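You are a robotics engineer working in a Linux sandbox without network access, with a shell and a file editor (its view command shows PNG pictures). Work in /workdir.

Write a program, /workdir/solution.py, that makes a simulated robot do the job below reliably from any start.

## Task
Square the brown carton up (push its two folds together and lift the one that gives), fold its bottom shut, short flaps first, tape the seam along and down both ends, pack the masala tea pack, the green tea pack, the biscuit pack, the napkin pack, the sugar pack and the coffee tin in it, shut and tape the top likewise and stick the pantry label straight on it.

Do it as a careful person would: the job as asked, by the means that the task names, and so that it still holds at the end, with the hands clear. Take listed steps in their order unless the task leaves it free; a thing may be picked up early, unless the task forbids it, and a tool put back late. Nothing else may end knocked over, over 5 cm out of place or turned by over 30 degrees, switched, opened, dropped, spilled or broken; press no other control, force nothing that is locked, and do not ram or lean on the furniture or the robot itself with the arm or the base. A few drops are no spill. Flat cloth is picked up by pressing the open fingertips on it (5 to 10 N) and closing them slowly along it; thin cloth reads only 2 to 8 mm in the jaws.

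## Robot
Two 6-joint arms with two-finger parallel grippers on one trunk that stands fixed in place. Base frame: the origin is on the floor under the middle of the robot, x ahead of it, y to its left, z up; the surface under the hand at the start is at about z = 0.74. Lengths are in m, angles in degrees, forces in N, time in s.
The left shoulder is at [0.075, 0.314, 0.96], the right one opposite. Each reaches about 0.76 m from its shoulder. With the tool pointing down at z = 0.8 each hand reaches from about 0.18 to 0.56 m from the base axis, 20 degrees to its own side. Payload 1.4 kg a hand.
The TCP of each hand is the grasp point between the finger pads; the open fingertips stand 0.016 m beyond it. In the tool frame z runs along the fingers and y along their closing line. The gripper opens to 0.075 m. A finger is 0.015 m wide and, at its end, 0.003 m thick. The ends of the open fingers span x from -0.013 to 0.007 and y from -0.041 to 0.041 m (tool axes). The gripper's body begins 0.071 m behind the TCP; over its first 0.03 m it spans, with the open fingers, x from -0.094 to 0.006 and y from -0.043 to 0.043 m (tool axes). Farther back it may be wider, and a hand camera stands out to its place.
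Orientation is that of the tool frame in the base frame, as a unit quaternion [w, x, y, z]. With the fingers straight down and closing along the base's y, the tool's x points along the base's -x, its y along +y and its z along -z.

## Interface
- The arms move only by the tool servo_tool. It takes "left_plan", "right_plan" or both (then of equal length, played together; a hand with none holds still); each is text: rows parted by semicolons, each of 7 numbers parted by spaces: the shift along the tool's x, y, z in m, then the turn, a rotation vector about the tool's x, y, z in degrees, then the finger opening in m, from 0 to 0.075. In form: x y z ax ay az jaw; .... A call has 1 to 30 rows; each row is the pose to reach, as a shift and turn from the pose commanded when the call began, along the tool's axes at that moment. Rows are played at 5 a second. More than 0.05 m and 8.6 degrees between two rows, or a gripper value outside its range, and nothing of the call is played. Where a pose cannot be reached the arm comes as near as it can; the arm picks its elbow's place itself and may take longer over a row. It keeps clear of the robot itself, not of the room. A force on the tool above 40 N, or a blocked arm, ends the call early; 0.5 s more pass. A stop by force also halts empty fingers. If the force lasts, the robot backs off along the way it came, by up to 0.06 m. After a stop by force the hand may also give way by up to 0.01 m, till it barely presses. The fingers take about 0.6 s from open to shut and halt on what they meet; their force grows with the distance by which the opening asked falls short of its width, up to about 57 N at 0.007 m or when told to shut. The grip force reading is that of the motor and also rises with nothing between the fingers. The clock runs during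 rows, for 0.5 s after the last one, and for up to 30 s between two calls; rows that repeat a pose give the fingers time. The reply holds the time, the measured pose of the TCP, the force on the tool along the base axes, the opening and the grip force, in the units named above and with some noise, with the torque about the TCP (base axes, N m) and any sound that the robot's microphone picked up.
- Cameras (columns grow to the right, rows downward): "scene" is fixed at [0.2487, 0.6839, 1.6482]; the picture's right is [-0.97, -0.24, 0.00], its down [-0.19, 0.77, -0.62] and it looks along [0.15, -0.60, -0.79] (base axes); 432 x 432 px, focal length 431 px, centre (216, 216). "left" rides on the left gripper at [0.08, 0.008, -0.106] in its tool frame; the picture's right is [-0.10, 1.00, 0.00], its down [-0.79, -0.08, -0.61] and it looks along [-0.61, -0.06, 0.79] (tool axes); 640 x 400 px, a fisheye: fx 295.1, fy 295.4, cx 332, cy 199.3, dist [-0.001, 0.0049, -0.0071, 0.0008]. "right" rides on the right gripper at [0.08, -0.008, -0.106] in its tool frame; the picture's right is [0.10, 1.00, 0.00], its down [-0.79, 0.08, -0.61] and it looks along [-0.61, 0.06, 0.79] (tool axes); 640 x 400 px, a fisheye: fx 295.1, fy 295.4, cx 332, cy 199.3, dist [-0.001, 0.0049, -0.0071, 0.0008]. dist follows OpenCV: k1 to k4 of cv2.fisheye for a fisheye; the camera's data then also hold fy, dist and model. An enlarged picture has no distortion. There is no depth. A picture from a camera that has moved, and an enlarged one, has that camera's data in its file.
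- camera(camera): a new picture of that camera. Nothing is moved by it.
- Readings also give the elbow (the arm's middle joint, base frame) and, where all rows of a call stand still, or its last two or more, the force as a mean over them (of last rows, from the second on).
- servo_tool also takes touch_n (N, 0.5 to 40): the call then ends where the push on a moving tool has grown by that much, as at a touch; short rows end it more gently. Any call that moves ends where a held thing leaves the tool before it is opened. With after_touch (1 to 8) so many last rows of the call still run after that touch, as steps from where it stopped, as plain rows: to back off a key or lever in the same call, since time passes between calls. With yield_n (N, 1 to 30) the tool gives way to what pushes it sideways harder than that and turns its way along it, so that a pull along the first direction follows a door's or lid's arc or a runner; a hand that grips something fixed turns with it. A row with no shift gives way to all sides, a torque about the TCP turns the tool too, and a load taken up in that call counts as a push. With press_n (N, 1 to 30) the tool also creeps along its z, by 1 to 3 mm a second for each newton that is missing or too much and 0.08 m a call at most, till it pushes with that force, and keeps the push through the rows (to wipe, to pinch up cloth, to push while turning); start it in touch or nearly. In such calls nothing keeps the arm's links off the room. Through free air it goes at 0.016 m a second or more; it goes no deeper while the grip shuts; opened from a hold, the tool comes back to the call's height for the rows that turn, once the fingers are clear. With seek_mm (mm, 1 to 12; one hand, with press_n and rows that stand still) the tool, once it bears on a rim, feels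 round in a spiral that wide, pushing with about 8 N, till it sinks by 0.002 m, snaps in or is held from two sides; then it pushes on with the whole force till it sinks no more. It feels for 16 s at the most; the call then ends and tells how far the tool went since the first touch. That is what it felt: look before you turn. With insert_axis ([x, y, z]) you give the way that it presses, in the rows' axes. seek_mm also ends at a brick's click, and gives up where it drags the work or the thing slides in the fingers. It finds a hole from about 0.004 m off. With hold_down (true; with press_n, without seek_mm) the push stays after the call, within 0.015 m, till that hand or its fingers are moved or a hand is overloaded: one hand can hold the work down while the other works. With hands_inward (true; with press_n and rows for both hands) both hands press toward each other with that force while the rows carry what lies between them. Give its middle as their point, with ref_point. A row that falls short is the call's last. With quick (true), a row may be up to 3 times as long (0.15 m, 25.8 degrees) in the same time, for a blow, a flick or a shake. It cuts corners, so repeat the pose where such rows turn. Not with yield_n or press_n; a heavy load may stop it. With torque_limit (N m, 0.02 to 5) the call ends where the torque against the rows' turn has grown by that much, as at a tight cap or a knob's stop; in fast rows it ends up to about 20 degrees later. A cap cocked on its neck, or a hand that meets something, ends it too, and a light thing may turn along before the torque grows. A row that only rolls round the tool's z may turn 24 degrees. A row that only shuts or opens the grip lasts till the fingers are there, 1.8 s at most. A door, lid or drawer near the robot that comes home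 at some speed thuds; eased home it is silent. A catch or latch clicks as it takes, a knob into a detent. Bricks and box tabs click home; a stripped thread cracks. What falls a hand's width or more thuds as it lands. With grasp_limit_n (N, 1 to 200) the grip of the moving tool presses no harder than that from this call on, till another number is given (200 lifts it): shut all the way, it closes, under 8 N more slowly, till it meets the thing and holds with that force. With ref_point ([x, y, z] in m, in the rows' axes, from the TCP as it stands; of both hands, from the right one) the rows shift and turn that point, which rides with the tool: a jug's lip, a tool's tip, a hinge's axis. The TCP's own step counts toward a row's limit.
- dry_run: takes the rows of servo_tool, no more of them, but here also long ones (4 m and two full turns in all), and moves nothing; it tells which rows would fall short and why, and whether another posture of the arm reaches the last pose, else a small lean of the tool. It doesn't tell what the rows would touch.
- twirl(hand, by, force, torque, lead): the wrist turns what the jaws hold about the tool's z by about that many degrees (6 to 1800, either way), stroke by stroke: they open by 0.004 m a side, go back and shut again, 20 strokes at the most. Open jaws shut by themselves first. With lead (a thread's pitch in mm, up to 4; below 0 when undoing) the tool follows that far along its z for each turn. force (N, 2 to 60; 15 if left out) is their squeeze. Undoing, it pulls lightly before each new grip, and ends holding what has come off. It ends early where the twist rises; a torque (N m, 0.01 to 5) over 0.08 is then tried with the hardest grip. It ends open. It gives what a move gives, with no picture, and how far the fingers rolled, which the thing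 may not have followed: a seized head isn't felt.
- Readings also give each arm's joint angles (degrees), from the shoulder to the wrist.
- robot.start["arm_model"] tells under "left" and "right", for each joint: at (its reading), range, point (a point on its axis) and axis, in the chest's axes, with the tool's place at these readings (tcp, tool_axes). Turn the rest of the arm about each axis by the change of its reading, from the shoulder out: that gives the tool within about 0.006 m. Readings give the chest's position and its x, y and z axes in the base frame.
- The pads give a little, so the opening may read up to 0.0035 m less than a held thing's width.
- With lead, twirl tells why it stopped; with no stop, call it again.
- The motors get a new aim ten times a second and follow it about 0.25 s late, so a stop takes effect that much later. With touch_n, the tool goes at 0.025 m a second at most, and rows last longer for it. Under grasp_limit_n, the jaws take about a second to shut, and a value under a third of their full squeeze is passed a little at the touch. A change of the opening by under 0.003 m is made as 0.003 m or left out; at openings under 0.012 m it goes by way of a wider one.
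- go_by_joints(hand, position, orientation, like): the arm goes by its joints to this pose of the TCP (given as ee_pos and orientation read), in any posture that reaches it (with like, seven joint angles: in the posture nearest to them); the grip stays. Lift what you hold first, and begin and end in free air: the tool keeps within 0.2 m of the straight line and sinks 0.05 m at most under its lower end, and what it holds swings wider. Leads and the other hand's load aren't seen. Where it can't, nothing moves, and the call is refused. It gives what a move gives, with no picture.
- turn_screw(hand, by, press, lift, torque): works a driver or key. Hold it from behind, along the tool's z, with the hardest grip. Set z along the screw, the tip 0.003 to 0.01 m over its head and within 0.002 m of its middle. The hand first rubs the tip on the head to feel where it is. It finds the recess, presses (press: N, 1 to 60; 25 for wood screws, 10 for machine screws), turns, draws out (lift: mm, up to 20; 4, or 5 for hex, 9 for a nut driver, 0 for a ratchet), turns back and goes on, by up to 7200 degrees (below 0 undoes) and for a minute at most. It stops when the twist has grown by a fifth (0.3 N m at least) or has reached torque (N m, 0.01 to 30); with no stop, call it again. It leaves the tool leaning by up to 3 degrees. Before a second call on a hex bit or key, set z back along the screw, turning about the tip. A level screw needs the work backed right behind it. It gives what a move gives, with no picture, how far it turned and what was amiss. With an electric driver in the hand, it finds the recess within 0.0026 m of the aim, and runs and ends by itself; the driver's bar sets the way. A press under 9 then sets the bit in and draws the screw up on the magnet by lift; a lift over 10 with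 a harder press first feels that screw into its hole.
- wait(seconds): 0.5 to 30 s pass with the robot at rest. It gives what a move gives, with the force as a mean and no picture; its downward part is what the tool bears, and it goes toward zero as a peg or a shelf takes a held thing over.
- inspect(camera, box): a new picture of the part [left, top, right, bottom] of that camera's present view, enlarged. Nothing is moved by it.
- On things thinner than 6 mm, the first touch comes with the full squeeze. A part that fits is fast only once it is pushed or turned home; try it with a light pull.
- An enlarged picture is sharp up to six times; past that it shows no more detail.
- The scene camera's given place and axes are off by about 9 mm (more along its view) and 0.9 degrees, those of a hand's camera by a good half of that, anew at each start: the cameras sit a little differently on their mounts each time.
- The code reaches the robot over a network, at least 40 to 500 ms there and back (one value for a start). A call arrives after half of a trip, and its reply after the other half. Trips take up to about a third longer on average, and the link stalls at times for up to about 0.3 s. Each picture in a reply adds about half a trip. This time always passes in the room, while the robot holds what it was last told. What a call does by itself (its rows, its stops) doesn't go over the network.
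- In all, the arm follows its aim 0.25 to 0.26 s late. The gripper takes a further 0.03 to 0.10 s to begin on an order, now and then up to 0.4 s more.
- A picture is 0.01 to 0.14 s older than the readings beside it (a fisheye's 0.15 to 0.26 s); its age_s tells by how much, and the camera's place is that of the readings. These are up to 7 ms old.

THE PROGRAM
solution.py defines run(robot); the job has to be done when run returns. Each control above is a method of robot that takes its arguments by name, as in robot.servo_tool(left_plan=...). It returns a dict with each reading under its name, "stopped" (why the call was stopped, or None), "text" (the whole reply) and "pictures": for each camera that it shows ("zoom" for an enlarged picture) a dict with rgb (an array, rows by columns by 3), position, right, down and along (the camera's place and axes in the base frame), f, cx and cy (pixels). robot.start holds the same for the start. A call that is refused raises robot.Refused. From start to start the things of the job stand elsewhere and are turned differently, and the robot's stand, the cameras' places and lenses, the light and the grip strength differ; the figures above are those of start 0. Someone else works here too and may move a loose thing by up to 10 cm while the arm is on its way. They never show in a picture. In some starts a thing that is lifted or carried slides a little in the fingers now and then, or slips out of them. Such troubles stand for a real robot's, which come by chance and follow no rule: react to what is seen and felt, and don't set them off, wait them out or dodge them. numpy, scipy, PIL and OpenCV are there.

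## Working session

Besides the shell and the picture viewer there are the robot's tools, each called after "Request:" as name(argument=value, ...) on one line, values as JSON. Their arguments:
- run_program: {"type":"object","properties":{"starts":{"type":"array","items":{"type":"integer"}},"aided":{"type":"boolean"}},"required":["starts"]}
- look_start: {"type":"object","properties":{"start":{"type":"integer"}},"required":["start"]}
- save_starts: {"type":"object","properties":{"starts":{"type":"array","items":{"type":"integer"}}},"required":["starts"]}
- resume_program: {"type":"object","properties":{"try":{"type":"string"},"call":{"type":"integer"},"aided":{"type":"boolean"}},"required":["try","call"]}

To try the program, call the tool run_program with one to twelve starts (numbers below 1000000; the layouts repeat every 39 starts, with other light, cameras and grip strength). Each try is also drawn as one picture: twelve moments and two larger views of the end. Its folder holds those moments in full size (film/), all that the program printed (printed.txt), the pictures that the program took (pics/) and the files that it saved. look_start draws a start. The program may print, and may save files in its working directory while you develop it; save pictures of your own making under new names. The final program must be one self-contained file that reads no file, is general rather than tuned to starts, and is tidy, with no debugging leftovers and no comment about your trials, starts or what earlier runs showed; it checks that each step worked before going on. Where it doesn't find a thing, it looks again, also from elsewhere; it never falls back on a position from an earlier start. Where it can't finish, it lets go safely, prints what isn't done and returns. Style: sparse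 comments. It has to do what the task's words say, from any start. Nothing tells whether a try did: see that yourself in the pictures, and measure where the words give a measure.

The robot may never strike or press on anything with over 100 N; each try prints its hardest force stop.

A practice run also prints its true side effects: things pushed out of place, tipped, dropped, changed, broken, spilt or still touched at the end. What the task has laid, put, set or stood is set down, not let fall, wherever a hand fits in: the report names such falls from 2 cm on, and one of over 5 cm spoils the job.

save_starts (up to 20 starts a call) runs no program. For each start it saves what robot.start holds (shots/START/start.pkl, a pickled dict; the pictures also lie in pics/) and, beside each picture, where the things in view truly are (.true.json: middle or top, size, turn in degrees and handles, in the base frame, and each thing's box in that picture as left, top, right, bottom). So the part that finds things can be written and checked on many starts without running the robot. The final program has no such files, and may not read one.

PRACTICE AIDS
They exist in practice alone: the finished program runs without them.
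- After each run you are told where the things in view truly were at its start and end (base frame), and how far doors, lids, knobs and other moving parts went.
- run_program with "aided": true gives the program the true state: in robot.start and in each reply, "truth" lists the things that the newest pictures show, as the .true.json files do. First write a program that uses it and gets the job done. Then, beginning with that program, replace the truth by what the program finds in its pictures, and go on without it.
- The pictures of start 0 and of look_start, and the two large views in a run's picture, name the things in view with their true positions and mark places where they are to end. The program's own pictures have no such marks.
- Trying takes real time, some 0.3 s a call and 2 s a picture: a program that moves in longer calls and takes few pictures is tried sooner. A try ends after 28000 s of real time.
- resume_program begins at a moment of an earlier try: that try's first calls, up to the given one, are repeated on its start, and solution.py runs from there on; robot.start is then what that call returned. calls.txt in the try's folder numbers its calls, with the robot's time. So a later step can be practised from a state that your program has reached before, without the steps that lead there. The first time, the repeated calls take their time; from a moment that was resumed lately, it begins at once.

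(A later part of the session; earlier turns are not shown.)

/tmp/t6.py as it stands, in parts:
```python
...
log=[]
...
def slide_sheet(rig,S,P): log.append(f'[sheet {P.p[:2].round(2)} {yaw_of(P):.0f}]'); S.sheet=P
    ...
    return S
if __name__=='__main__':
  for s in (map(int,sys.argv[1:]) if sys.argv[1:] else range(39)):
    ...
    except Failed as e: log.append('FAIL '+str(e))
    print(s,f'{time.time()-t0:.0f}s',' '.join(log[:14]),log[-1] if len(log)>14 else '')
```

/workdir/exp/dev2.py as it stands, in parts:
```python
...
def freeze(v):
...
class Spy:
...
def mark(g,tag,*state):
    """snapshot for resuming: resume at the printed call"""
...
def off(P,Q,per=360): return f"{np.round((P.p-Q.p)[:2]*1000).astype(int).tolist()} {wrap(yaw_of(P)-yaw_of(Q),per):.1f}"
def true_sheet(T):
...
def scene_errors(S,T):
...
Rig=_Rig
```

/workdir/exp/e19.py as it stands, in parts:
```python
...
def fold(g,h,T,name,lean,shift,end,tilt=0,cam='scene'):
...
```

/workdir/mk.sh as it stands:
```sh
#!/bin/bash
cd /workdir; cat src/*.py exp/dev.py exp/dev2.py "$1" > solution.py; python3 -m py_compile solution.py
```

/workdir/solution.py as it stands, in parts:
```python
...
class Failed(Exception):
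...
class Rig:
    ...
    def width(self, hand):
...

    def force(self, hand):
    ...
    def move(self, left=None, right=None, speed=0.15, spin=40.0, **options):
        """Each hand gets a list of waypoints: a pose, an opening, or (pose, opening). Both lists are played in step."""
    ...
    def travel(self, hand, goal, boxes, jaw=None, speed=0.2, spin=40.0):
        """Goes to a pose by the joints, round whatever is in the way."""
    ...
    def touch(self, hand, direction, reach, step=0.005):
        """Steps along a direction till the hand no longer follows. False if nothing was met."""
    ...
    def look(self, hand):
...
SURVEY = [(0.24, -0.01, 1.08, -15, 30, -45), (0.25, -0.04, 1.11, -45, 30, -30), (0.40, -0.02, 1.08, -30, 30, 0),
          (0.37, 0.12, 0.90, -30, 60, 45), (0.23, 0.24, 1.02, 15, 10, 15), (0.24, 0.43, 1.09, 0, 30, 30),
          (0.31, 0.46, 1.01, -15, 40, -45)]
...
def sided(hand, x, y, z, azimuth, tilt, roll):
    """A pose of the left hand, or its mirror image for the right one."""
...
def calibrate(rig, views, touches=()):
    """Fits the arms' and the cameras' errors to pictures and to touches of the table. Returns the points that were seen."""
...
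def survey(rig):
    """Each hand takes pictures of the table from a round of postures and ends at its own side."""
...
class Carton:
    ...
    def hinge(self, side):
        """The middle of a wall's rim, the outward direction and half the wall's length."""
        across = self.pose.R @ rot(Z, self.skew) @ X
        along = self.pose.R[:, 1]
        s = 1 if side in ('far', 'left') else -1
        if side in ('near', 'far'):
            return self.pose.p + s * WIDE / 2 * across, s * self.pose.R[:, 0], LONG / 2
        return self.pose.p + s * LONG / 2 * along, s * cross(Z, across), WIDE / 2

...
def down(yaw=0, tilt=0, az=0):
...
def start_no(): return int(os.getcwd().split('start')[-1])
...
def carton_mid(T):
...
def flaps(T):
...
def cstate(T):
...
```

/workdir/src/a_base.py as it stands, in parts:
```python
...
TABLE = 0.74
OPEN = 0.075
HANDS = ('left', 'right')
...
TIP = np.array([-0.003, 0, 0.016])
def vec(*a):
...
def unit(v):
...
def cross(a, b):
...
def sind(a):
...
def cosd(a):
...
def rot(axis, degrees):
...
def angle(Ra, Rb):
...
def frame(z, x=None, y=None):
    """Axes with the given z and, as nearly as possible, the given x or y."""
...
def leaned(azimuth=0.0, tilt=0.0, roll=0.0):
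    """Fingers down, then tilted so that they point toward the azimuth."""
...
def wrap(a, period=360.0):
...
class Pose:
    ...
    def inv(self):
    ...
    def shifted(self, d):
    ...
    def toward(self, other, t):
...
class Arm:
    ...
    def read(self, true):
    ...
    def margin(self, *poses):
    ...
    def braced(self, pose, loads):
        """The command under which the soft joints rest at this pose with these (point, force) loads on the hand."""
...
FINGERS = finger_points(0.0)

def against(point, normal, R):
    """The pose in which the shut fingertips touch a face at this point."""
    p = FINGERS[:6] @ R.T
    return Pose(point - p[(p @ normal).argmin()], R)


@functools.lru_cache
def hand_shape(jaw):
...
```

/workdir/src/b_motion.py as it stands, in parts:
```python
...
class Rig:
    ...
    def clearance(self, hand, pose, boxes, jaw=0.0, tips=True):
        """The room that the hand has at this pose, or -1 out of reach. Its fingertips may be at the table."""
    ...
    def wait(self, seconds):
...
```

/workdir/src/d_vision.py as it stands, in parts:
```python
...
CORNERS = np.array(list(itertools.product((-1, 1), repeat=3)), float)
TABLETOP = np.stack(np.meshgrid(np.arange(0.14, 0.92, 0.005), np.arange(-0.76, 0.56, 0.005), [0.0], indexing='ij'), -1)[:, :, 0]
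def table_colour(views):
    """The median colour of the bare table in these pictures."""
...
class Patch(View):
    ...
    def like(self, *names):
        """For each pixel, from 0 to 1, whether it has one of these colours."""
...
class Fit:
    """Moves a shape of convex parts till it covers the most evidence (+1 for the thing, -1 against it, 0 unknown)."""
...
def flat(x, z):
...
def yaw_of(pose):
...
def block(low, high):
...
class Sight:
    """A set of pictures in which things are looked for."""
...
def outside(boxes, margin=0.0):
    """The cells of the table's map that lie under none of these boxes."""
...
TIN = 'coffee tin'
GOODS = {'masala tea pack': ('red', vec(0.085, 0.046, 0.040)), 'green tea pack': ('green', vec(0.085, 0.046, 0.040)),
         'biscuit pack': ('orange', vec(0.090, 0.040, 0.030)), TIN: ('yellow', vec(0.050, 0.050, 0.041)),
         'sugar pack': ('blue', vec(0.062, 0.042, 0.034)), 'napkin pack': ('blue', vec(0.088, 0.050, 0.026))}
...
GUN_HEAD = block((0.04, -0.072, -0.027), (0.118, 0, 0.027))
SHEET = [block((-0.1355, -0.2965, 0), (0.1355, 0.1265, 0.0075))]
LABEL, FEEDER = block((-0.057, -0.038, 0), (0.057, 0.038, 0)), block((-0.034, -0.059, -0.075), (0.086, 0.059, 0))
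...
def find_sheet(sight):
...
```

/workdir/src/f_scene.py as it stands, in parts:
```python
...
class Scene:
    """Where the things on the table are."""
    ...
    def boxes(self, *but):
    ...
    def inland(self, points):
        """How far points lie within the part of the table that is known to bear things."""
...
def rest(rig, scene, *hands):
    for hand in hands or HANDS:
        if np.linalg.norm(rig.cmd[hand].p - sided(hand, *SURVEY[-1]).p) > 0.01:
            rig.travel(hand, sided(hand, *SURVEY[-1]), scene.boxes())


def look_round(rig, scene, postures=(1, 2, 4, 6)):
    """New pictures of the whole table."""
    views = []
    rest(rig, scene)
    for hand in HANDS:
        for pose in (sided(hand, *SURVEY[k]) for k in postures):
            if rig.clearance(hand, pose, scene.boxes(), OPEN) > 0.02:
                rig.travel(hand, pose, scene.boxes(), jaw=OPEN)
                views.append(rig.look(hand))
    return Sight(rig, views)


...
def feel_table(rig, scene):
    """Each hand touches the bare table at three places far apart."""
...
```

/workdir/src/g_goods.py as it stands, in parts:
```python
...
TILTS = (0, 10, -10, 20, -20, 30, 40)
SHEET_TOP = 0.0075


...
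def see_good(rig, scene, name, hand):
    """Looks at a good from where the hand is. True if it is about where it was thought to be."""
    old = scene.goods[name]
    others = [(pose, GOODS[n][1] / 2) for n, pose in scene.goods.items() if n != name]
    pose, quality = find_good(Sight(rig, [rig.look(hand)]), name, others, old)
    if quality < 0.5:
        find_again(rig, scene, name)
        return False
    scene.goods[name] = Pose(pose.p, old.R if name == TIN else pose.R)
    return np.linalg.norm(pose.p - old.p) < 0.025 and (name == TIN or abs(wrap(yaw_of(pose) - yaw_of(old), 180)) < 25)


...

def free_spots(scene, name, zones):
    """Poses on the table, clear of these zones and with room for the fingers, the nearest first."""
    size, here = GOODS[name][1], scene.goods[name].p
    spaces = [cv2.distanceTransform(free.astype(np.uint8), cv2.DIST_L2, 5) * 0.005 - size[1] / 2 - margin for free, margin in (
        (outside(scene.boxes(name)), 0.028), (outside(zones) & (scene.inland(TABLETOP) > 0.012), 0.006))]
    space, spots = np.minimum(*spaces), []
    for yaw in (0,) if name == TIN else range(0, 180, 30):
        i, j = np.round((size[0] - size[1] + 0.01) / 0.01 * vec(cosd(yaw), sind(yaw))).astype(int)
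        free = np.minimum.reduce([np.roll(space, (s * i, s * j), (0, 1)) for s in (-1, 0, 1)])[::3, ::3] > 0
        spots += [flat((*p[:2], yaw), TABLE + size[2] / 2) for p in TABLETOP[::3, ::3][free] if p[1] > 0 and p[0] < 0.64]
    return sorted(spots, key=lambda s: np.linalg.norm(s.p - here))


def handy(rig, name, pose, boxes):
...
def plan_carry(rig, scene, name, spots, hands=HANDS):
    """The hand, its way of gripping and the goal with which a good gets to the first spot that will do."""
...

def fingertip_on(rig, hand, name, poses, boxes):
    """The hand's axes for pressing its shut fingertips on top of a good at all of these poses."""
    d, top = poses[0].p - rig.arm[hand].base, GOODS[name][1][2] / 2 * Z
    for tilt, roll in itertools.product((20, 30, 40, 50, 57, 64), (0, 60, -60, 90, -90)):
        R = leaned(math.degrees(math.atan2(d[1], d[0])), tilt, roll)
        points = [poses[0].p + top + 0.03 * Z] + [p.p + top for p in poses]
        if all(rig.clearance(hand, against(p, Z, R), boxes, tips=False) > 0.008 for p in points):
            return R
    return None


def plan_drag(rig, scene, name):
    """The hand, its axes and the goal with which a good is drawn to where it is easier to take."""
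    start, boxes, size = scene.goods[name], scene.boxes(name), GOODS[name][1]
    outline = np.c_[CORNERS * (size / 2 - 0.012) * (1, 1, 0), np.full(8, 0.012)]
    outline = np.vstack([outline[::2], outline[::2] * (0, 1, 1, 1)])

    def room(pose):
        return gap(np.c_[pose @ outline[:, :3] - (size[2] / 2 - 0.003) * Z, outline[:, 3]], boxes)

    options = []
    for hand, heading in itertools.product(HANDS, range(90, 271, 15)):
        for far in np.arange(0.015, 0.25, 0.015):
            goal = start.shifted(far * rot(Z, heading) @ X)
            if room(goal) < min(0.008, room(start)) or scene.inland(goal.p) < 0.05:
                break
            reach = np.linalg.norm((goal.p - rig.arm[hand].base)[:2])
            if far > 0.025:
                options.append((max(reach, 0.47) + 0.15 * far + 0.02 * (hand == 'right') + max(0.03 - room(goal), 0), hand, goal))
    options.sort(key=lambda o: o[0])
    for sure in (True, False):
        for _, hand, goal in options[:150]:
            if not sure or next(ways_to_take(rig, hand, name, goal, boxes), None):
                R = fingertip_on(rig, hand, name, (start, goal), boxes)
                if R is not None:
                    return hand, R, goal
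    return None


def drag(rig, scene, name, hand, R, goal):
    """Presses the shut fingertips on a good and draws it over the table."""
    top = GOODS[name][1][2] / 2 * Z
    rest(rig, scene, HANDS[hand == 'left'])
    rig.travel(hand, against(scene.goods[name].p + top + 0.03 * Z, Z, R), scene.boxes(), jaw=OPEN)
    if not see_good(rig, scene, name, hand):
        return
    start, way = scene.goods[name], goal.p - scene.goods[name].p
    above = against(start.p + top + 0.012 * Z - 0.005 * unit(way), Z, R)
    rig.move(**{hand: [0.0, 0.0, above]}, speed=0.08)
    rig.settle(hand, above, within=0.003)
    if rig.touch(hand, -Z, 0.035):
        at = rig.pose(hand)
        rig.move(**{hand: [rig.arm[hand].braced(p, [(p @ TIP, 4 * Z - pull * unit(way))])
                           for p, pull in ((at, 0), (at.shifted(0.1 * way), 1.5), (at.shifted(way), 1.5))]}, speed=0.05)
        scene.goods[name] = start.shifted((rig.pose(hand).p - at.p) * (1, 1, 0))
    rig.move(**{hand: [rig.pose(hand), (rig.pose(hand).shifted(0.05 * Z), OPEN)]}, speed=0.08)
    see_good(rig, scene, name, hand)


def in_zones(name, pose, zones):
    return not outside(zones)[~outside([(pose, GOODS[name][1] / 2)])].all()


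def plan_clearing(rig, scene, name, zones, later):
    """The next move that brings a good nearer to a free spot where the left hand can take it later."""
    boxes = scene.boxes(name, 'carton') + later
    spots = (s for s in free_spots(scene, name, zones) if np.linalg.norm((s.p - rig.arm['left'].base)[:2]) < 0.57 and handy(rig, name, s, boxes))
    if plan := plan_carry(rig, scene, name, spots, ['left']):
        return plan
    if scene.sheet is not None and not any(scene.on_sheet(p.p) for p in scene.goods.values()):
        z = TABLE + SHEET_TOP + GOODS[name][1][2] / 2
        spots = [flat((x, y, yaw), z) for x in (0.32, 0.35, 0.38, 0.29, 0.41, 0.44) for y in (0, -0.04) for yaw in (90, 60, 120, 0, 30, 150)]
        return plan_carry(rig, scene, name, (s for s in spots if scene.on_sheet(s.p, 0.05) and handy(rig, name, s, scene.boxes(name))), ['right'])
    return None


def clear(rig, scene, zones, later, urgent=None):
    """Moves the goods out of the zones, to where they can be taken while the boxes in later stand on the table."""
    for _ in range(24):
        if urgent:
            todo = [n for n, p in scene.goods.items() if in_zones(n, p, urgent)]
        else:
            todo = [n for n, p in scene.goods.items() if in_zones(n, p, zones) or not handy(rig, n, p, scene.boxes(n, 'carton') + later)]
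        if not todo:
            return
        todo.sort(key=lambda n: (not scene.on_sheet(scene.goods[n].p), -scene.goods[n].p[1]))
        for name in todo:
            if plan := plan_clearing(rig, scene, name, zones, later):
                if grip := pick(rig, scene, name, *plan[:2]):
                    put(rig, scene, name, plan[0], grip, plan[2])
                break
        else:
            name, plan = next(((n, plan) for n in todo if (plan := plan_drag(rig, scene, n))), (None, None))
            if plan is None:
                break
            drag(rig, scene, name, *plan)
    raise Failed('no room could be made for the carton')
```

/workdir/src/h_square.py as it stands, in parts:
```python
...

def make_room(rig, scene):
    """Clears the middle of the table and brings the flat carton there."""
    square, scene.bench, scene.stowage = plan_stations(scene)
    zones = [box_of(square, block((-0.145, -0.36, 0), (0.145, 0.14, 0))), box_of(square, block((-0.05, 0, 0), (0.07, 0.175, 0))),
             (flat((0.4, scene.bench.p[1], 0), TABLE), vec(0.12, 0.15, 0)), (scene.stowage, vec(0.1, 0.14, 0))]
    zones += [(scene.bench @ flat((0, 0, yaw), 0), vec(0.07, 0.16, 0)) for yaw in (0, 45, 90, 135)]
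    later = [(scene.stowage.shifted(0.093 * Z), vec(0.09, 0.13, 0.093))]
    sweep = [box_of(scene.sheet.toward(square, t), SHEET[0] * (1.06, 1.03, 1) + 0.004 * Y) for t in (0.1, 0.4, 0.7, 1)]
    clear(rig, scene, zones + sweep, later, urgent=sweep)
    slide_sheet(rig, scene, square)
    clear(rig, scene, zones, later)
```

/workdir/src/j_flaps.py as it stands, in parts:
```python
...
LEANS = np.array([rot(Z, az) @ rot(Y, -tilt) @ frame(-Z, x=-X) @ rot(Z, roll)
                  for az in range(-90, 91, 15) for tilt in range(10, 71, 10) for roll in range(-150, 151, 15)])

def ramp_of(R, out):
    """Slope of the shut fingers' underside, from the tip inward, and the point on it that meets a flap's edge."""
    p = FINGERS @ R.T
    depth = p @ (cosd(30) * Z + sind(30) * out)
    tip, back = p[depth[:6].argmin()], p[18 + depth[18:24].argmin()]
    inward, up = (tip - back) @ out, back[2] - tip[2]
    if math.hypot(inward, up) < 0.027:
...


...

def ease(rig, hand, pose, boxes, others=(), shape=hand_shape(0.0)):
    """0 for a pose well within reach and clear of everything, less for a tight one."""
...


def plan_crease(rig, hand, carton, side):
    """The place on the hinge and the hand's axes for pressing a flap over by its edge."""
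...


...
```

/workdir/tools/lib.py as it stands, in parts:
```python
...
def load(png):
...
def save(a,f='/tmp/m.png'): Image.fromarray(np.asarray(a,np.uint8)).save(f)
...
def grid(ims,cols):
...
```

```bash
cd /workdir && python - <<'E'
s=open('src/g_goods.py').read()
s=s.replace("def free_spots(scene, name, zones):","def free_spots(scene, name, zones, spacing):").replace("(outside(scene.boxes(name)), 0.028)","(outside(scene.boxes(name)), spacing)")
s=s.replace("(scene.inland(TABLETOP) > 0.012), 0.006))]","(scene.inland(TABLETOP) > 0.006), 0.004))]")
s=s.replace("[::3, ::3]","[::2, ::2]").replace("if p[1] > 0 and p[0] < 0.64]","if p[1] > 0 and math.hypot(p[0] - 0.06, p[1] - 0.3) < 0.57]")
s=s.replace("    return not outside(zones)[~outside([(pose, GOODS[name][1] / 2)])].all()","    return not outside(zones)[~outside([(pose, GOODS[name][1] / 2 - 0.009)])].all()")
s=s.replace('''    spots = (s for s in free_spots(scene, name, zones) if np.linalg.norm((s.p - rig.arm['left'].base)[:2]) < 0.57 and handy(rig, name, s, boxes))
    if plan := plan_carry(rig, scene, name, spots, ['left']):
        return plan
    if scene.sheet is not None and not''','''    spots = (s for spacing in (0.03, 0.016) for s in free_spots(scene, name, zones, spacing) if s.p[1] > 0.21 or handy(rig, name, s, boxes))
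    if plan := plan_carry(rig, scene, name, spots, ['left']):
        return plan
    if scene.goods[name].p[1] < 0.05 and not''')
s=s.replace('''if in_zones(n, p, zones) or not handy(rig, n, p, scene.boxes(n, 'carton') + later)]''','''
                    if in_zones(n, p, zones) or p.p[1] < 0.2 and not handy(rig, n, p, scene.boxes(n, 'carton') + later)]''').replace("scene.goods.items() \n","scene.goods.items()\n")
open('src/g_goods.py','w').write(s)
s=open('/tmp/t6.py').read()
s=s.replace("    print(s,f'","    if 'FAIL' in log[-1]: bad.append(draw(S))\n    print(s,f'").replace("if __name__","""def draw(S):
    im=np.full((300,400,3),255,np.uint8); px=lambda p:np.c_[(0.55-p[:,1])*400,(0.85-p[:,0])*400].astype(np.int32)
    for P,h in S.boxes(): cv2.polylines(im,[cv2.convexHull(px(P@(CORNERS*h)))],True,(0,0,0))
    for P,h in Zs: cv2.polylines(im,[cv2.convexHull(px(P@(CORNERS*h)))],True,(255,0,0))
    cv2.rectangle(im,*map(tuple,px(np.array([S.low,S.high])).tolist()),(0,0,255)); return im
bad=[]; Zs=[]; _c=lib.clear
def cl(g,S,z,*a,**k): Zs[:]=z; return _c(g,S,z,*a,**k)
lib.clear=cl
if __name__""")+"  if bad: save(grid(bad,3))\n"
open('/tmp/t6.py','w').write(s)
E
cp /tmp/t6.py tools/t_clear.py; python /tmp/t6.py | cut -c1-150
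```

```text
0 0s [sheet [ 0.35 -0.02] 0] mas:l0/0 sug:l40/12 
1 0s [sheet [0.38 0.  ] 0] mas:l0/0 cof:DRAGl0.15 sug:DRAGr0.18 sug:r10/0 sug:l10/0 
2 0s gre:l0/0 nap:l30/0 [sheet [ 0.35 -0.06] 0] bis:l40/-12 
3 0s [sheet [0.35 0.02] 0] cof:l-10/0 bis:r0/12 bis:l0/0 
4 0s [sheet [ 0.35 -0.06] 0] nap:l0/0 sug:l-20/12 mas:DRAGr0.24 mas:r0/0 mas:l0/0 
5 0s [sheet [ 0.35 -0.02] 0] gre:l0/0 mas:l0/0 bis:DRAGl0.10 bis:l0/0 
6 0s [sheet [0.35 0.03] 0] bis:l0/0 mas:l0/0 
7 0s mas:l0/0 [sheet [ 0.35 -0.06] 0] nap:l0/0 
8 0s bis:l0/0 [sheet [ 0.35 -0.06] 0] nap:l0/0 cof:l0/0 sug:DRAGr0.24 sug:r20/0 sug:l0/0 
9 0s nap:l30/0 [sheet [ 0.34 -0.03] 0] mas:l10/0 cof:l40/0 
10 0s [sheet [0.35 0.04] 0] mas:l0/0 
11 0s [sheet [ 0.35 -0.05] 0] bis:l10/0 mas:l0/0 
12 0s [sheet [0.36 0.  ] 0] bis:l0/0 sug:DRAGl0.12 mas:DRAGl0.04 
13 0s [sheet [ 0.37 -0.06] 0] bis:l0/0 sug:l20/-12 cof:l40/-12 
14 0s mas:l0/0 [sheet [ 0.35 -0.06] 0] bis:l0/0 
15 0s [sheet [0.35 0.06] 0] mas:l0/0 
16 0s [sheet [ 0.35 -0.06] 0] nap:l0/0 mas:l10/0 bis:DRAGr0.16 bis:r10/0 bis:l0/0 
17 0s mas:l0/0 [sheet [ 0.36 -0.06] 0] sug:l40/-12 cof:DRAGl0.24 cof:l0/0 
18 0s [sheet [ 0.35 -0.04] 0] nap:l0/0 bis:l0/0 mas:l-20/0 
19 0s bis:l-10/0 [sheet [ 0.35 -0.06] 0] sug:l0/0 FAIL no room could be made for the carton 
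20 0s [sheet [ 0.35 -0.06] 0] bis:l0/0 mas:l0/0 bis:l20/0 
21 0s gre:l20/0 [sheet [ 0.37 -0.06] 0] mas:l0/0 sug:DRAGr0.20 sug:r10/0 sug:l20/0 
22 0s [sheet [0.34 0.06] 0] 
23 0s [sheet [0.37 0.  ] 0] mas:l0/0 sug:DRAGl0.24 sug:l0/0 
24 0s [sheet [ 0.35 -0.01] 0] sug:l0/0 mas:l20/0 bis:DRAGr0.24 bis:r0/0 bis:l-10/0 
25 0s [sheet [ 0.35 -0.02] 0] gre:l0/0 sug:r20/12 sug:l0/0 mas:DRAGl0.04 mas:l20/12 bis:DRAGr0.20 bis:r0/0 bis:l0/0 
26 0s mas:l0/0 [sheet [ 0.35 -0.06] 0] cof:l0/0 bis:l-10/0 sug:r30/0 sug:l0/0 
27 0s bis:l0/0 mas:l0/0 [sheet [ 0.35 -0.06] 0] gre:l0/0 nap:l0/0 
28 0s [sheet [ 0.35 -0.06] 0] mas:l0/0 cof:l0/0 
29 0s mas:l0/0 [sheet [ 0.35 -0.06] 0] gre:l0/0 nap:l0/0 bis:r0/12 bis:l0/0 
30 0s [sheet [ 0.36 -0.03] 0] gre:l0/0 bis:l10/0 cof:l0/0 nap:DRAGl0.10 nap:l20/0 sug:DRAGr0.12 sug:r0/0 sug:l0/0 
31 0s [sheet [ 0.35 -0.06] 0] gre:l0/0 sug:DRAGl0.22 
32 0s [sheet [ 0.35 -0.06] 0] cof:l0/0 nap:l0/0 gre:l30/-12 mas:l0/0 
33 0s [sheet [0.35 0.03] 0] mas:l0/0 bis:l30/12 
34 0s mas:l0/0 cof:l20/0 [sheet [ 0.35 -0.06] 0] bis:l0/0 sug:l0/0 
35 0s [sheet [ 0.35 -0.06] 0] mas:l0/0 bis:DRAGr0.24 bis:r0/0 bis:l-10/0 
36 0s gre:l10/0 mas:l0/0 [sheet [0.38 0.01] 0] bis:DRAGr0.19 bis:r0/0 bis:l0/0 
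37 0s [sheet [ 0.35 -0.02] 0] gre:l0/0 sug:r0/12 sug:l0/0 bis:DRAGr0.15 bis:r0/0 bis:l0/0 
38 0s [sheet [ 0.35 -0.06] 0] mas:l0/0 nap:l0/0 cof:l0/0 bis:DRAGr0.13 bis:r0/0 bis:l-10/0 
```

```bash
cd /workdir && cat > src/e_carton.py <<'E'


LONG, WIDE, HIGH, FLAP, CARD = 0.2535, 0.1735, 0.101, 0.085, 0.0035
SIDES = ('near', 'far', 'left', 'right')
LYING = rot(Y, -90)


class Carton:
    """Its frame is at the middle of the rim that is up or faces the robot: z out of that end, y along the long walls."""

    def __init__(self, pose, skew=0.0, flaps=None, shut=False):
        self.pose, self.skew, self.shut = pose, skew, shut
        self.flaps = dict.fromkeys(SIDES, 0.0) | (flaps or {})
        self.depth = HIGH + (2 * CARD if shut else FLAP)

    def at(self, pose):
        return Carton(pose, self.skew, self.flaps, self.shut)

    def moved(self, dx, dy, turn):
        return self.at(Pose(self.pose.p + (dx, dy, 0), rot(Z, turn) @ self.pose.R))

    def middle(self):
        return self.pose @ (-HIGH / 2 * Z)

    def yaw(self):
        return math.degrees(math.atan2(-self.pose.R[0, 1], self.pose.R[1, 1]))

    def hinge(self, side):
        """The middle of a wall's rim, the outward direction and half the wall's length."""
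        x, y, z = self.pose.R.T
        across = cosd(self.skew) * x + sind(self.skew) * y
        s = 1 if side in ('far', 'left') else -1
        if side in ('near', 'far'):
            return self.pose.p + s * WIDE / 2 * across, s * x, LONG / 2
        return self.pose.p + s * LONG / 2 * y, s * cross(z, across), WIDE / 2

    def boxes(self, but=None):
        boxes, z = [], self.pose.R[:, 2]
        for side in SIDES:
            middle, out, half = self.hinge(side)
            boxes.append((Pose(middle - self.depth / 2 * z, frame(z, x=out)), vec(0.002, half, self.depth / 2)))
            up = cosd(self.flaps[side]) * z - sind(self.flaps[side]) * out
            if side != but:
                boxes.append((Pose(middle + FLAP / 2 * up, frame(up, y=cross(z, out))), vec(0.002, half, FLAP / 2)))
        return boxes

    def outline(self):
        """The convex parts that make up what is seen of it."""
        parts, rim, z = [], [], self.pose.R[:, 2]
        for side in SIDES:
            middle, out, half = self.hinge(side)
            ends = middle + CARD / 2 * out + np.outer((1, -1), cross(z, out)) * half
            parts.append(np.vstack([ends, ends + FLAP * (cosd(self.flaps[side]) * z - sind(self.flaps[side]) * out)]))
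            rim += [ends, ends - self.depth * z]
        return parts + [np.vstack(rim)]


def find_carton(sight, guess, skew=False, flaps=()):
    """Fits the carton's outline, and with it its skew and the angles of these flaps."""
    def carton(x):
        c = guess.moved(*x[:3])
        c.flaps.update(zip(flaps, x[4:]))
        if skew:
            c.skew = x[3]
            c.pose.p[2] += WIDE / 2 * (cosd(c.skew) - cosd(guess.skew)) * c.pose.R[2, 0]
        return c

    patches = sight.patches(guess.middle(), 0.24, 288, 6)
    rest = [guess.skew] + [guess.flaps[side] for side in flaps]
    fit = Fit(patches, lambda p: 2 * p.like('card') - 1 + p.dark * (1 - p.like('card')), lambda x: carton(x).outline(),
              [[dx, dy, turn] + rest for dx, dy in ((0, 0), (0.04, 0), (-0.04, 0), (0, 0.04), (0, -0.04)) for turn in (0, -12, 12)],
              [0.01, 0.01, 4, 4 * skew] + [10] * len(flaps), lambda x: 1e-7 * np.sum((x[3:] - np.array(rest)) ** 2))
    return carton(fit.x), fit.quality
E
python - <<'E'
s=open('/workdir/src/a_base.py').read()
old=s[s.index('def against('):s.index('@functools')]
s=s.replace(old,'''def against(point, normal, R):
    """The pose in which the shut fingertips touch a face at this point."""
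    return Pose(point - R @ TIP - normal * ((FINGERS[:6] - TIP) @ R.T @ normal).min(), R)


''')
open('/workdir/src/a_base.py','w').write(s)
s=open('/workdir/src/g_goods.py').read()
s=s.replace("SHEET_TOP = 0.0075\n","")
open('/workdir/src/g_goods.py','w').write(s)
s=open('/workdir/src/d_vision.py').read()
s=s.replace("SHEET = [block((-0.1355, -0.2965, 0), (0.1355, 0.1265, 0.0075))]","SHEET_TOP = 0.011\nSHEET = [block((-0.1355, -0.2965, 0), (0.1355, 0.1265, SHEET_TOP))]")
open('/workdir/src/d_vision.py','w').write(s)
s=open('/workdir/src/f_scene.py').read()
s=s.replace('''def look_round(''','''def overview(rig, scene):
    rest(rig, scene)
    return Sight(rig, [rig.look(hand) for hand in HANDS])


def see_carton(rig, scene, **free):
    for sight in (overview, look_round):
        carton, quality = find_carton(sight(rig, scene), scene.carton, **free)
        if quality > 0.7:
            scene.carton = carton
            return carton
    raise Failed('the carton does not stand as it should')


def see_sheet(rig, scene):
    for sight in (overview, look_round):
        pose, quality = find_sheet(sight(rig, scene))
        if quality > 0.7:
            scene.sheet = pose
            return pose
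    raise Failed('the flat carton was lost')


def look_round(''')
s=s.replace("rig.travel(hand, sided(hand, *SURVEY[-1]), scene.boxes())","rig.travel(hand, sided(hand, *SURVEY[-1]), scene.boxes(), jaw=OPEN if rig.load[hand] is None else None)")
open('/workdir/src/f_scene.py','w').write(s)
s=open('/workdir/src/j_flaps.py').read()
old=s[s.index('LEANS ='):s.index('def ramp_of')]; old2=s[s.index('def ease('):s.index('def plan_crease')]
s=s.replace(old,'\n\n').replace(old2,'')
open('/workdir/src/j_flaps.py','w').write(s)
open('/workdir/src/i_turn.py','w').write('\n\n'+old+old2+'''def plan_tips(rig, carton, hand, side, path, turn):
    """The hand's pose along a path of the carton, with its shut fingertips on the middle of a wall."""
    def at(R, follow, t, away=0.0):
        c = path(t)
        middle, out, _ = c.hinge(side)
        point = middle - HIGH / 2 * c.pose.R[:, 2] + (CARD / 2 + away) * out
        return against(point, out, rot(Z, follow * turn * (t - 0.5)) @ R), point, out

    out = path(0.5).hinge(side)[1]
    boxes = {t: path(t).boxes() for t in (0, 0.5, 1)}
    best = (-50, None, None)
    for R in sorted(LEANS[LEANS[:, :, 2] @ out < -0.3], key=lambda R: abs(R[:, 2] @ out + 0.65)):
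        for follow in (1, 0.5) if abs(turn) > 20 else (1,):
            score = -20 * abs(R[:, 2] @ out + 0.65) - 4 * (1 - follow)
            for t in boxes:
                if score > best[0]:
                    score += ease(rig, hand, at(R, follow, t)[0], boxes[t])
            best = max(best, (score, R, follow), key=lambda b: b[0])
    if best[1] is None:
        raise Failed('the carton is out of reach')
    return functools.partial(at, *best[1:])


def shove(rig, scene, dx, dy, turn):
    """Both hands squeeze the carton between their fingertips and slide it."""
    carton = scene.carton
    middle = carton.middle()

    def path(t):
        c = carton.moved(0, 0, t * turn)
        return c.moved(*(middle - c.middle())[:2] + t * vec(dx, dy), 0)

    sides = sorted(SIDES, key=lambda side: -path(0.5).hinge(side)[1][1])[::3]
    tips = {hand: plan_tips(rig, carton, hand, side, path, turn) for hand, side in zip(HANDS, sides)}

    def at(hand, t, away=0.0, force=0.0):
        pose, point, out = tips[hand](t, away)
        return rig.arm[hand].braced(pose, [(point, force * out)])

    for hand in HANDS:
        rig.travel(hand, at(hand, 0, 0.025), scene.boxes(), jaw=0.0)
    rig.move(**{h: [at(h, 0), at(h, 0, 0, 4)] for h in HANDS}, speed=0.05)
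    rig.move(**{h: [at(h, t, 0, 4) for t in np.linspace(0, 1, 3 + round(abs(turn) / 10))[1:]] for h in HANDS}, speed=0.06, spin=25)
    rig.move(**{h: [at(h, 1), at(h, 1, 0.03)] for h in HANDS}, speed=0.06)
    scene.carton = path(1)


def bring(rig, scene, goal, near=0.015, **free):
    """Slides the carton till its middle and its yaw are those of the goal."""
    for _ in range(4):
        miss, turn = (goal.p - scene.carton.middle())[:2], wrap(yaw_of(goal) - scene.carton.yaw())
        if np.linalg.norm(miss) < near and abs(turn) < 5:
            return
        shove(rig, scene, *miss, np.clip(turn, -70, 70))
        see_carton(rig, scene, **free)
    raise Failed('the carton could not be brought into place')


def stand_up(rig, scene, goal):
    """Pinches the upper flap of the lying carton, swings that end up and sets the carton down."""
    carton = scene.carton
    crease = Pose(carton.hinge('far')[0], rot(Z, carton.yaw()))
    foot = crease @ vec(carton.depth, 0, -WIDE)

    def raised(a, lift=0.0):
        R = crease.R @ rot(Y, a)
        return Pose(foot - R @ vec(carton.depth, 0, -WIDE) + lift * Z, R)

    def carried(a, end, lift):
        p = raised(a, lift).p
        p[:2] = raised(15).p[:2] + (end - raised(15).p[:2]) * max((a - 15) / 75, 0) ** 1.5
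        return Pose(p, raised(a).R)

    def pinch(K, pitch, way, jaw=0.0, back=0.0):
        R = K.R @ rot(Y, pitch)
        grip = K @ (-FLAP * X) + (0.03 - back) * R[:, 0] + max(jaw / 2 - 0.008, 0) * R[:, 2]
        return Pose(grip, frame(R @ rot(Z, way[0]) @ X, y=way[1] * R[:, 2]))

    def path(way, end):
        swing = [pinch(carried(a, end, 0.012), max(30 - a, 0) / 2, way) for a in (25, 40, 55, 70, 82, 90)]
        return [pinch(crease, 30, way, 0.06, 0.05), pinch(crease, 30, way, 0.06), pinch(raised(15), 15, way)] + swing + [pinch(carried(90, end, -0.004), 0, way)]

    options = []
    for hand, swerve, flip, short in itertools.product(HANDS, (-40, -30, -20, 20, 30, 40), (1, -1), (0, 0.02, 0.04)):
        end = goal.p[:2] + (WIDE / 2 - short) * crease.R[:2, 0]
        poses = path((swerve, flip), end)
        reach = rig.arm[hand].margin(*poses)
        if reach > 4:
            room = min(rig.clearance(hand, p, scene.boxes('carton'), 0.06) for p in poses[:3])
            options.append((min(reach, 12) + 1000 * min(room, 0.018) - 200 * short - abs(swerve) / 10, hand, poses, end))
    if not options:
        raise Failed('the flap to lift the carton by is out of reach')
    _, hand, poses, end = max(options, key=lambda o: o[0])
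    rig.travel(hand, poses[0], scene.boxes(), jaw=0.06)
    rig.move(**{hand: poses[1]}, speed=0.06)
    rig.move(**{hand: [(poses[2], 0.012), 0.0, 0.0, 0.0, 0.0]}, speed=0.06, grasp_limit_n=25); rp(rig,'pinched')
    held = rig.width(hand) > 0.0008
    if held:
        rig.move(**{hand: poses[3:-1]}, speed=0.08, spin=25); rp(rig,'hang')
        rig.move(**{hand: poses[-1]}, speed=0.04); rp(rig,'down')
        scene.carton = carton.at(Pose([*goal.p[:2], TABLE + carton.depth], crease.R)).moved(*end - WIDE / 2 * crease.R[:2, 0] - goal.p[:2], 0)
    else:
        rig.move(**{hand: (poses[1], 0.06)}, speed=0.06)
    away = rig.cmd[hand] @ Pose(-0.055 * Z)
    rig.move(**{hand: [0.035, 0.035, 0.035, away]}, speed=0.08)
    return held
''')
s=open('/workdir/src/h_square.py').read()
s=s.replace('''def make_room''','''def slide_sheet(rig, scene, goal):
    """Both hands press their fingertips on the flat carton and slide it."""
    for _ in range(4):
        start = see_sheet(rig, scene)
        if np.linalg.norm(start.p - goal.p) < 0.014 and angle(start.R, goal.R) < 4:
            return
        paths = {}
        for hand, y in (('left', 0.07), ('right', -0.2)):
            spot = vec(np.clip(0.38 - (start.p[0] + goal.p[0]) / 2, -0.09, 0.09), y, SHEET_TOP)
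            points = [start.toward(goal, t) @ spot for t in np.linspace(0, 1, 6)]
            R = fingertip_on(rig, hand, points, scene.boxes('carton'))
            if R is None:
                raise Failed('the flat carton is out of reach')
            above = against(points[0] + 0.014 * Z, Z, R)
            rig.travel(hand, above.shifted(0.02 * Z), scene.boxes(), jaw=0.0)
            rig.move(**{hand: above}, speed=0.08)
            rig.touch(hand, -Z, 0.04)
            paths[hand] = [rig.pose(hand).shifted(p - points[0]) for p in points]
        rig.move(**{h: pressed_along(rig, h, paths[h], 5, 1.8) for h in HANDS}, speed=0.06)
        rig.move(**{h: [rig.pose(h), rig.pose(h).shifted(0.05 * Z)] for h in HANDS}, speed=0.08)
        scene.sheet = goal
    raise Failed('the flat carton could not be brought into place')


def square_up(rig, scene, height, hold):
    """One fingertip backs the left fold. The other pushes the right fold up and over, till the creases have set."""
    sheet, poke = scene.sheet, vec(-0.003, -OPEN / 2, 0.016)

    def backing(y, z, tilt=-35):
        return against(sheet @ vec(0, y, z), Z, sheet.R @ rot(X, tilt) @ leaned())

    def poking(y, z, tilt=18, force=0 * Z):
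        R, p = sheet.R @ rot(X, tilt) @ leaned(), sheet @ vec(0, y, z)
        return rig.arm['right'].braced(Pose(p - R @ poke, R), [(p, sheet.R @ force)])

    def tip():
        return sheet.inv() @ (rig.pose('right') @ poke)

    def swung(a, force):
        d = vec(0, -LONG - 0.17 * cosd(a), 0.17 * sind(a)) if a <= 100 else vec(0, -0.1, 1)
        return poking(pivot - 0.17 * cosd(a), floor + 0.004 + 0.17 * sind(a), 18 + min(a, 100) / 5, force * unit(d))

    rig.travel('left', backing(0.139, 0.04), scene.boxes(), jaw=0.0)
    rig.travel('right', poking(-0.318, 0.045), scene.boxes(), jaw=OPEN)
    rig.move(left=backing(0.139, 0.012), right=poking(-0.318, 0.014), speed=0.06)
    rig.move(left=backing(0.139, -0.009), speed=0.04)
    rig.touch('right', -Z, 0.04)
    floor = tip()[2] - 0.0008
    rig.move(right=poking(-0.318, floor + height + 0.002), speed=0.03)
    sag = floor + height - tip()[2]
    rig.move(right=poking(-0.258, floor + height + 0.002 + sag), speed=0.04)
    pivot = tip()[1] + 0.17; print('floor',floor,'sag',sag,'tip',tip())
    rig.move(right=[poking(pivot - 0.17, floor + height + 0.008, 18, -9 * Y), swung(12, 13), swung(30, 11), swung(45, 7)], speed=0.06); rp(rig,'pop'); print(tip())
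    opened = tip()[2] > 0.06 and abs(math.hypot(tip()[1] - pivot, tip()[2]) - 0.17) < 0.022
    if opened:
        rig.move(right=[swung(a, force) for a, force in ((65, 4), (85, 4), (100, 4), (102, 7))], speed=0.08); rp(rig,100)
        rig.move(left=backing(0.23, 0.09, -45))
        rig.move(left=backing(0.30, 0.2, -45))
        rig.move(right=[swung(a, 7) for a in (120, 135, 138)], speed=0.08); rp(rig,135)
        rig.wait(hold); rp(rig,'held')
        rig.move(right=[swung(a, 1) for a in (135, 120, 105, 92, 85)], speed=0.08)
        middle = vec(0, pivot + LONG / 2, WIDE / 2 + CARD / 2)
        scene.carton, scene.sheet = Carton(sheet @ Pose(middle - HIGH / 2 * X, LYING)), None
    else:
        rig.move(left=backing(0.15, 0.05))
    rig.move(right=rig.pose('right').shifted(sheet.R @ vec(0, -0.04, 0.05)), speed=0.08)
    return opened


def make_room''')
open('/workdir/src/h_square.py','w').write(s)
s=open('/workdir/src/g_goods.py').read()
old=s[s.index('def fingertip_on'):s.index('def plan_drag')]
s=s.replace(old,'''def fingertip_on(rig, hand, points, boxes):
    """The hand's axes for pressing its shut fingertips down on all of these points."""
    d = points[0] - rig.arm[hand].base
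    for tilt, roll in itertools.product((20, 30, 40, 50, 57, 64), (0, 60, -60, 90, -90)):
        R = leaned(math.degrees(math.atan2(d[1], d[0])), tilt, roll)
        if all(rig.clearance(hand, against(p, Z, R), boxes, tips=False) > 0.008 for p in (points[0] + 0.035 * Z, points[0], points[-1])):
            return R
    return None


def pressed_along(rig, hand, path, press, pull):
    """Commands under which the fingertips press down and then pull along a path."""
    way = unit(path[-1].p - path[0].p)
    return [rig.arm[hand].braced(p, [(p @ TIP, press * Z - (k > 0) * pull * way)]) for k, p in enumerate(path)]


''')
s=s.replace("R = fingertip_on(rig, hand, name, (start, goal), boxes)","R = fingertip_on(rig, hand, [p @ (size[2] / 2 * Z) for p in (start, goal)], boxes)")
old=s[s.index("        rig.move(**{hand: [rig.arm[hand].braced(p, [(p @ TIP, 4"):s.index("        scene.goods[name] = start.shifted((rig")]
s=s.replace(old,"        rig.move(**{hand: pressed_along(rig, hand, [at.shifted(t * way) for t in np.linspace(0, 1, 6)], 4, 1.5)}, speed=0.05)\n")
open('/workdir/src/g_goods.py','w').write(s)
E
cat >> exp/dev2.py <<'E'
def rp(g,tag):
    print(' ',tag,*[f"{h[0]} F{np.round(g.force(h)).astype(int).tolist()} w{g.width(h)}" for h in HANDS if np.linalg.norm(g.force(h))>2.5 or g.jaw[h]==0],cstate(g.robot.now),(g.ended or '')[:50])
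def true_good(g,n):
    t=g.robot.T[n]; return Pose(t['centre'],rot(Z,t['yaw']))
def traced(name,say):
    f=globals()[name]
    def w(*a,**k):
        r=f(*a,**k); s=say(r,*a,**k)
        if s: print(f't{a[0].last["clock"]:.0f} c{a[0].robot.n} {name}',s,(a[0].ended or '')[:60])
        return r
    globals()[name]=w
def carton_err(g,C):
    try: M,th=carton_mid(g.robot.now)
    except Exception: return 'unseen'
    y=M.R[:,1]; z=M.R[:,0]*np.sign(M.R[:,0]@C.pose.R[:,2]); y=y*np.sign(y@C.pose.R[:,1]); e=M.R@vec(0,-cosd(th),sind(th)); x=cross(y,z); e*=np.sign(e@x)
    return f"at {np.round(C.middle(),3).tolist()} yaw {C.yaw():.1f} err {np.round(1000*(C.middle()-M.p)).astype(int).tolist()} {wrap(C.yaw()-math.degrees(math.atan2(-y[0],y[1])),180):.1f} skew {C.skew:.1f}/{math.degrees(math.asin(e@y)):.1f} {[round(v) for v in C.flaps.values()]} {flaps(g.robot.now)}"
LOOKS=[]
_find_carton=find_carton
def find_carton(sight,guess,**k):
    r=_find_carton(sight,guess,**k); LOOKS.append(r[1])
    pickle.dump(freeze((sight.views,sight.grey,guess,k,r,SPY[0].now)),open(f'carton_{SPY[0].n:04d}.pkl','wb')); return r
SPY=[]
_si=Spy.__init__
def _init(s,robot): _si(s,robot); SPY[:]=[s]
Spy.__init__=_init
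per=lambda n: .01 if n==TIN else 180
traced('see_good',lambda r,g,S,n,h: f"{n[:3]} {r} err {off(S.goods[n],true_good(g,n),per(n))}")
traced('pick',lambda r,g,S,n,h,way: f"{n[:3]} {h} {way} {r is not None} w {g.width(h)} inhand {np.round(1000*(g.pose(h).inv()@true_good(g,n).p)).astype(int).tolist()} believed {r and np.round(1000*r.inv().p).astype(int).tolist()}")
traced('put',lambda r,g,S,n,h,grip,goal: f"{n[:3]} {r} {np.round(goal.p,3).tolist()} err {off(goal,true_good(g,n),per(n))}")
traced('drag',lambda r,g,S,n,h,R,goal: f"{n[:3]} {h} err {off(goal,true_good(g,n),per(n))}")
traced('see_sheet',lambda r,g,S: f"{np.round(r.p[:2],3).tolist()} {yaw_of(r):.0f} err {off(r,true_sheet(g.robot.now))}")
traced('see_carton',lambda r,g,S,**k: f"q{LOOKS[-1]:.2f} "+carton_err(g,r))
def stock(robot):
    g = Rig(Spy(robot))
    views = survey(g); points = calibrate(g, views)
    g.grey = {h: table_colour([v for v in views if v.hand == h]) for h in HANDS}
    S=Scene(g, views, points)
    touches, more = feel_table(g, S)
    pickle.dump(freeze((g,views+more,touches,g.robot.T)),open('stock.pkl','wb'))
    S=Scene(g, views + more, calibrate(g, views + more, touches)); scene_errors(S,g.robot.T); print(S.low,S.high)
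    mark(g,'stock',S); return g,S
E
cat > exp/e39.py <<'E'
def run(robot):
    g,S=stock(robot)
    make_room(g,S); mark(g,'room',S)
    see_sheet(g,S)
    for h in (0.010,0.008,0.012):
        if square_up(g,S,h,{1:5,9:12,22:20,26:30}.get(start_no(),12)): break
        see_sheet(g,S)
    see_carton(g,S,skew=True); mark(g,'square',S)
    bring(g,S,flat((0.43,-0.03,0),TABLE),skew=True); mark(g,'lying',S)
    print(stand_up(g,S,S.bench))
    see_carton(g,S,skew=True); mark(g,'stands',S)
E
./mk.sh exp/e39.py && python -c "
import ast;ast.parse(open('solution.py').read())" && python -m pyflakes solution.py 2>/dev/null | head
```

```text
(no output)
```

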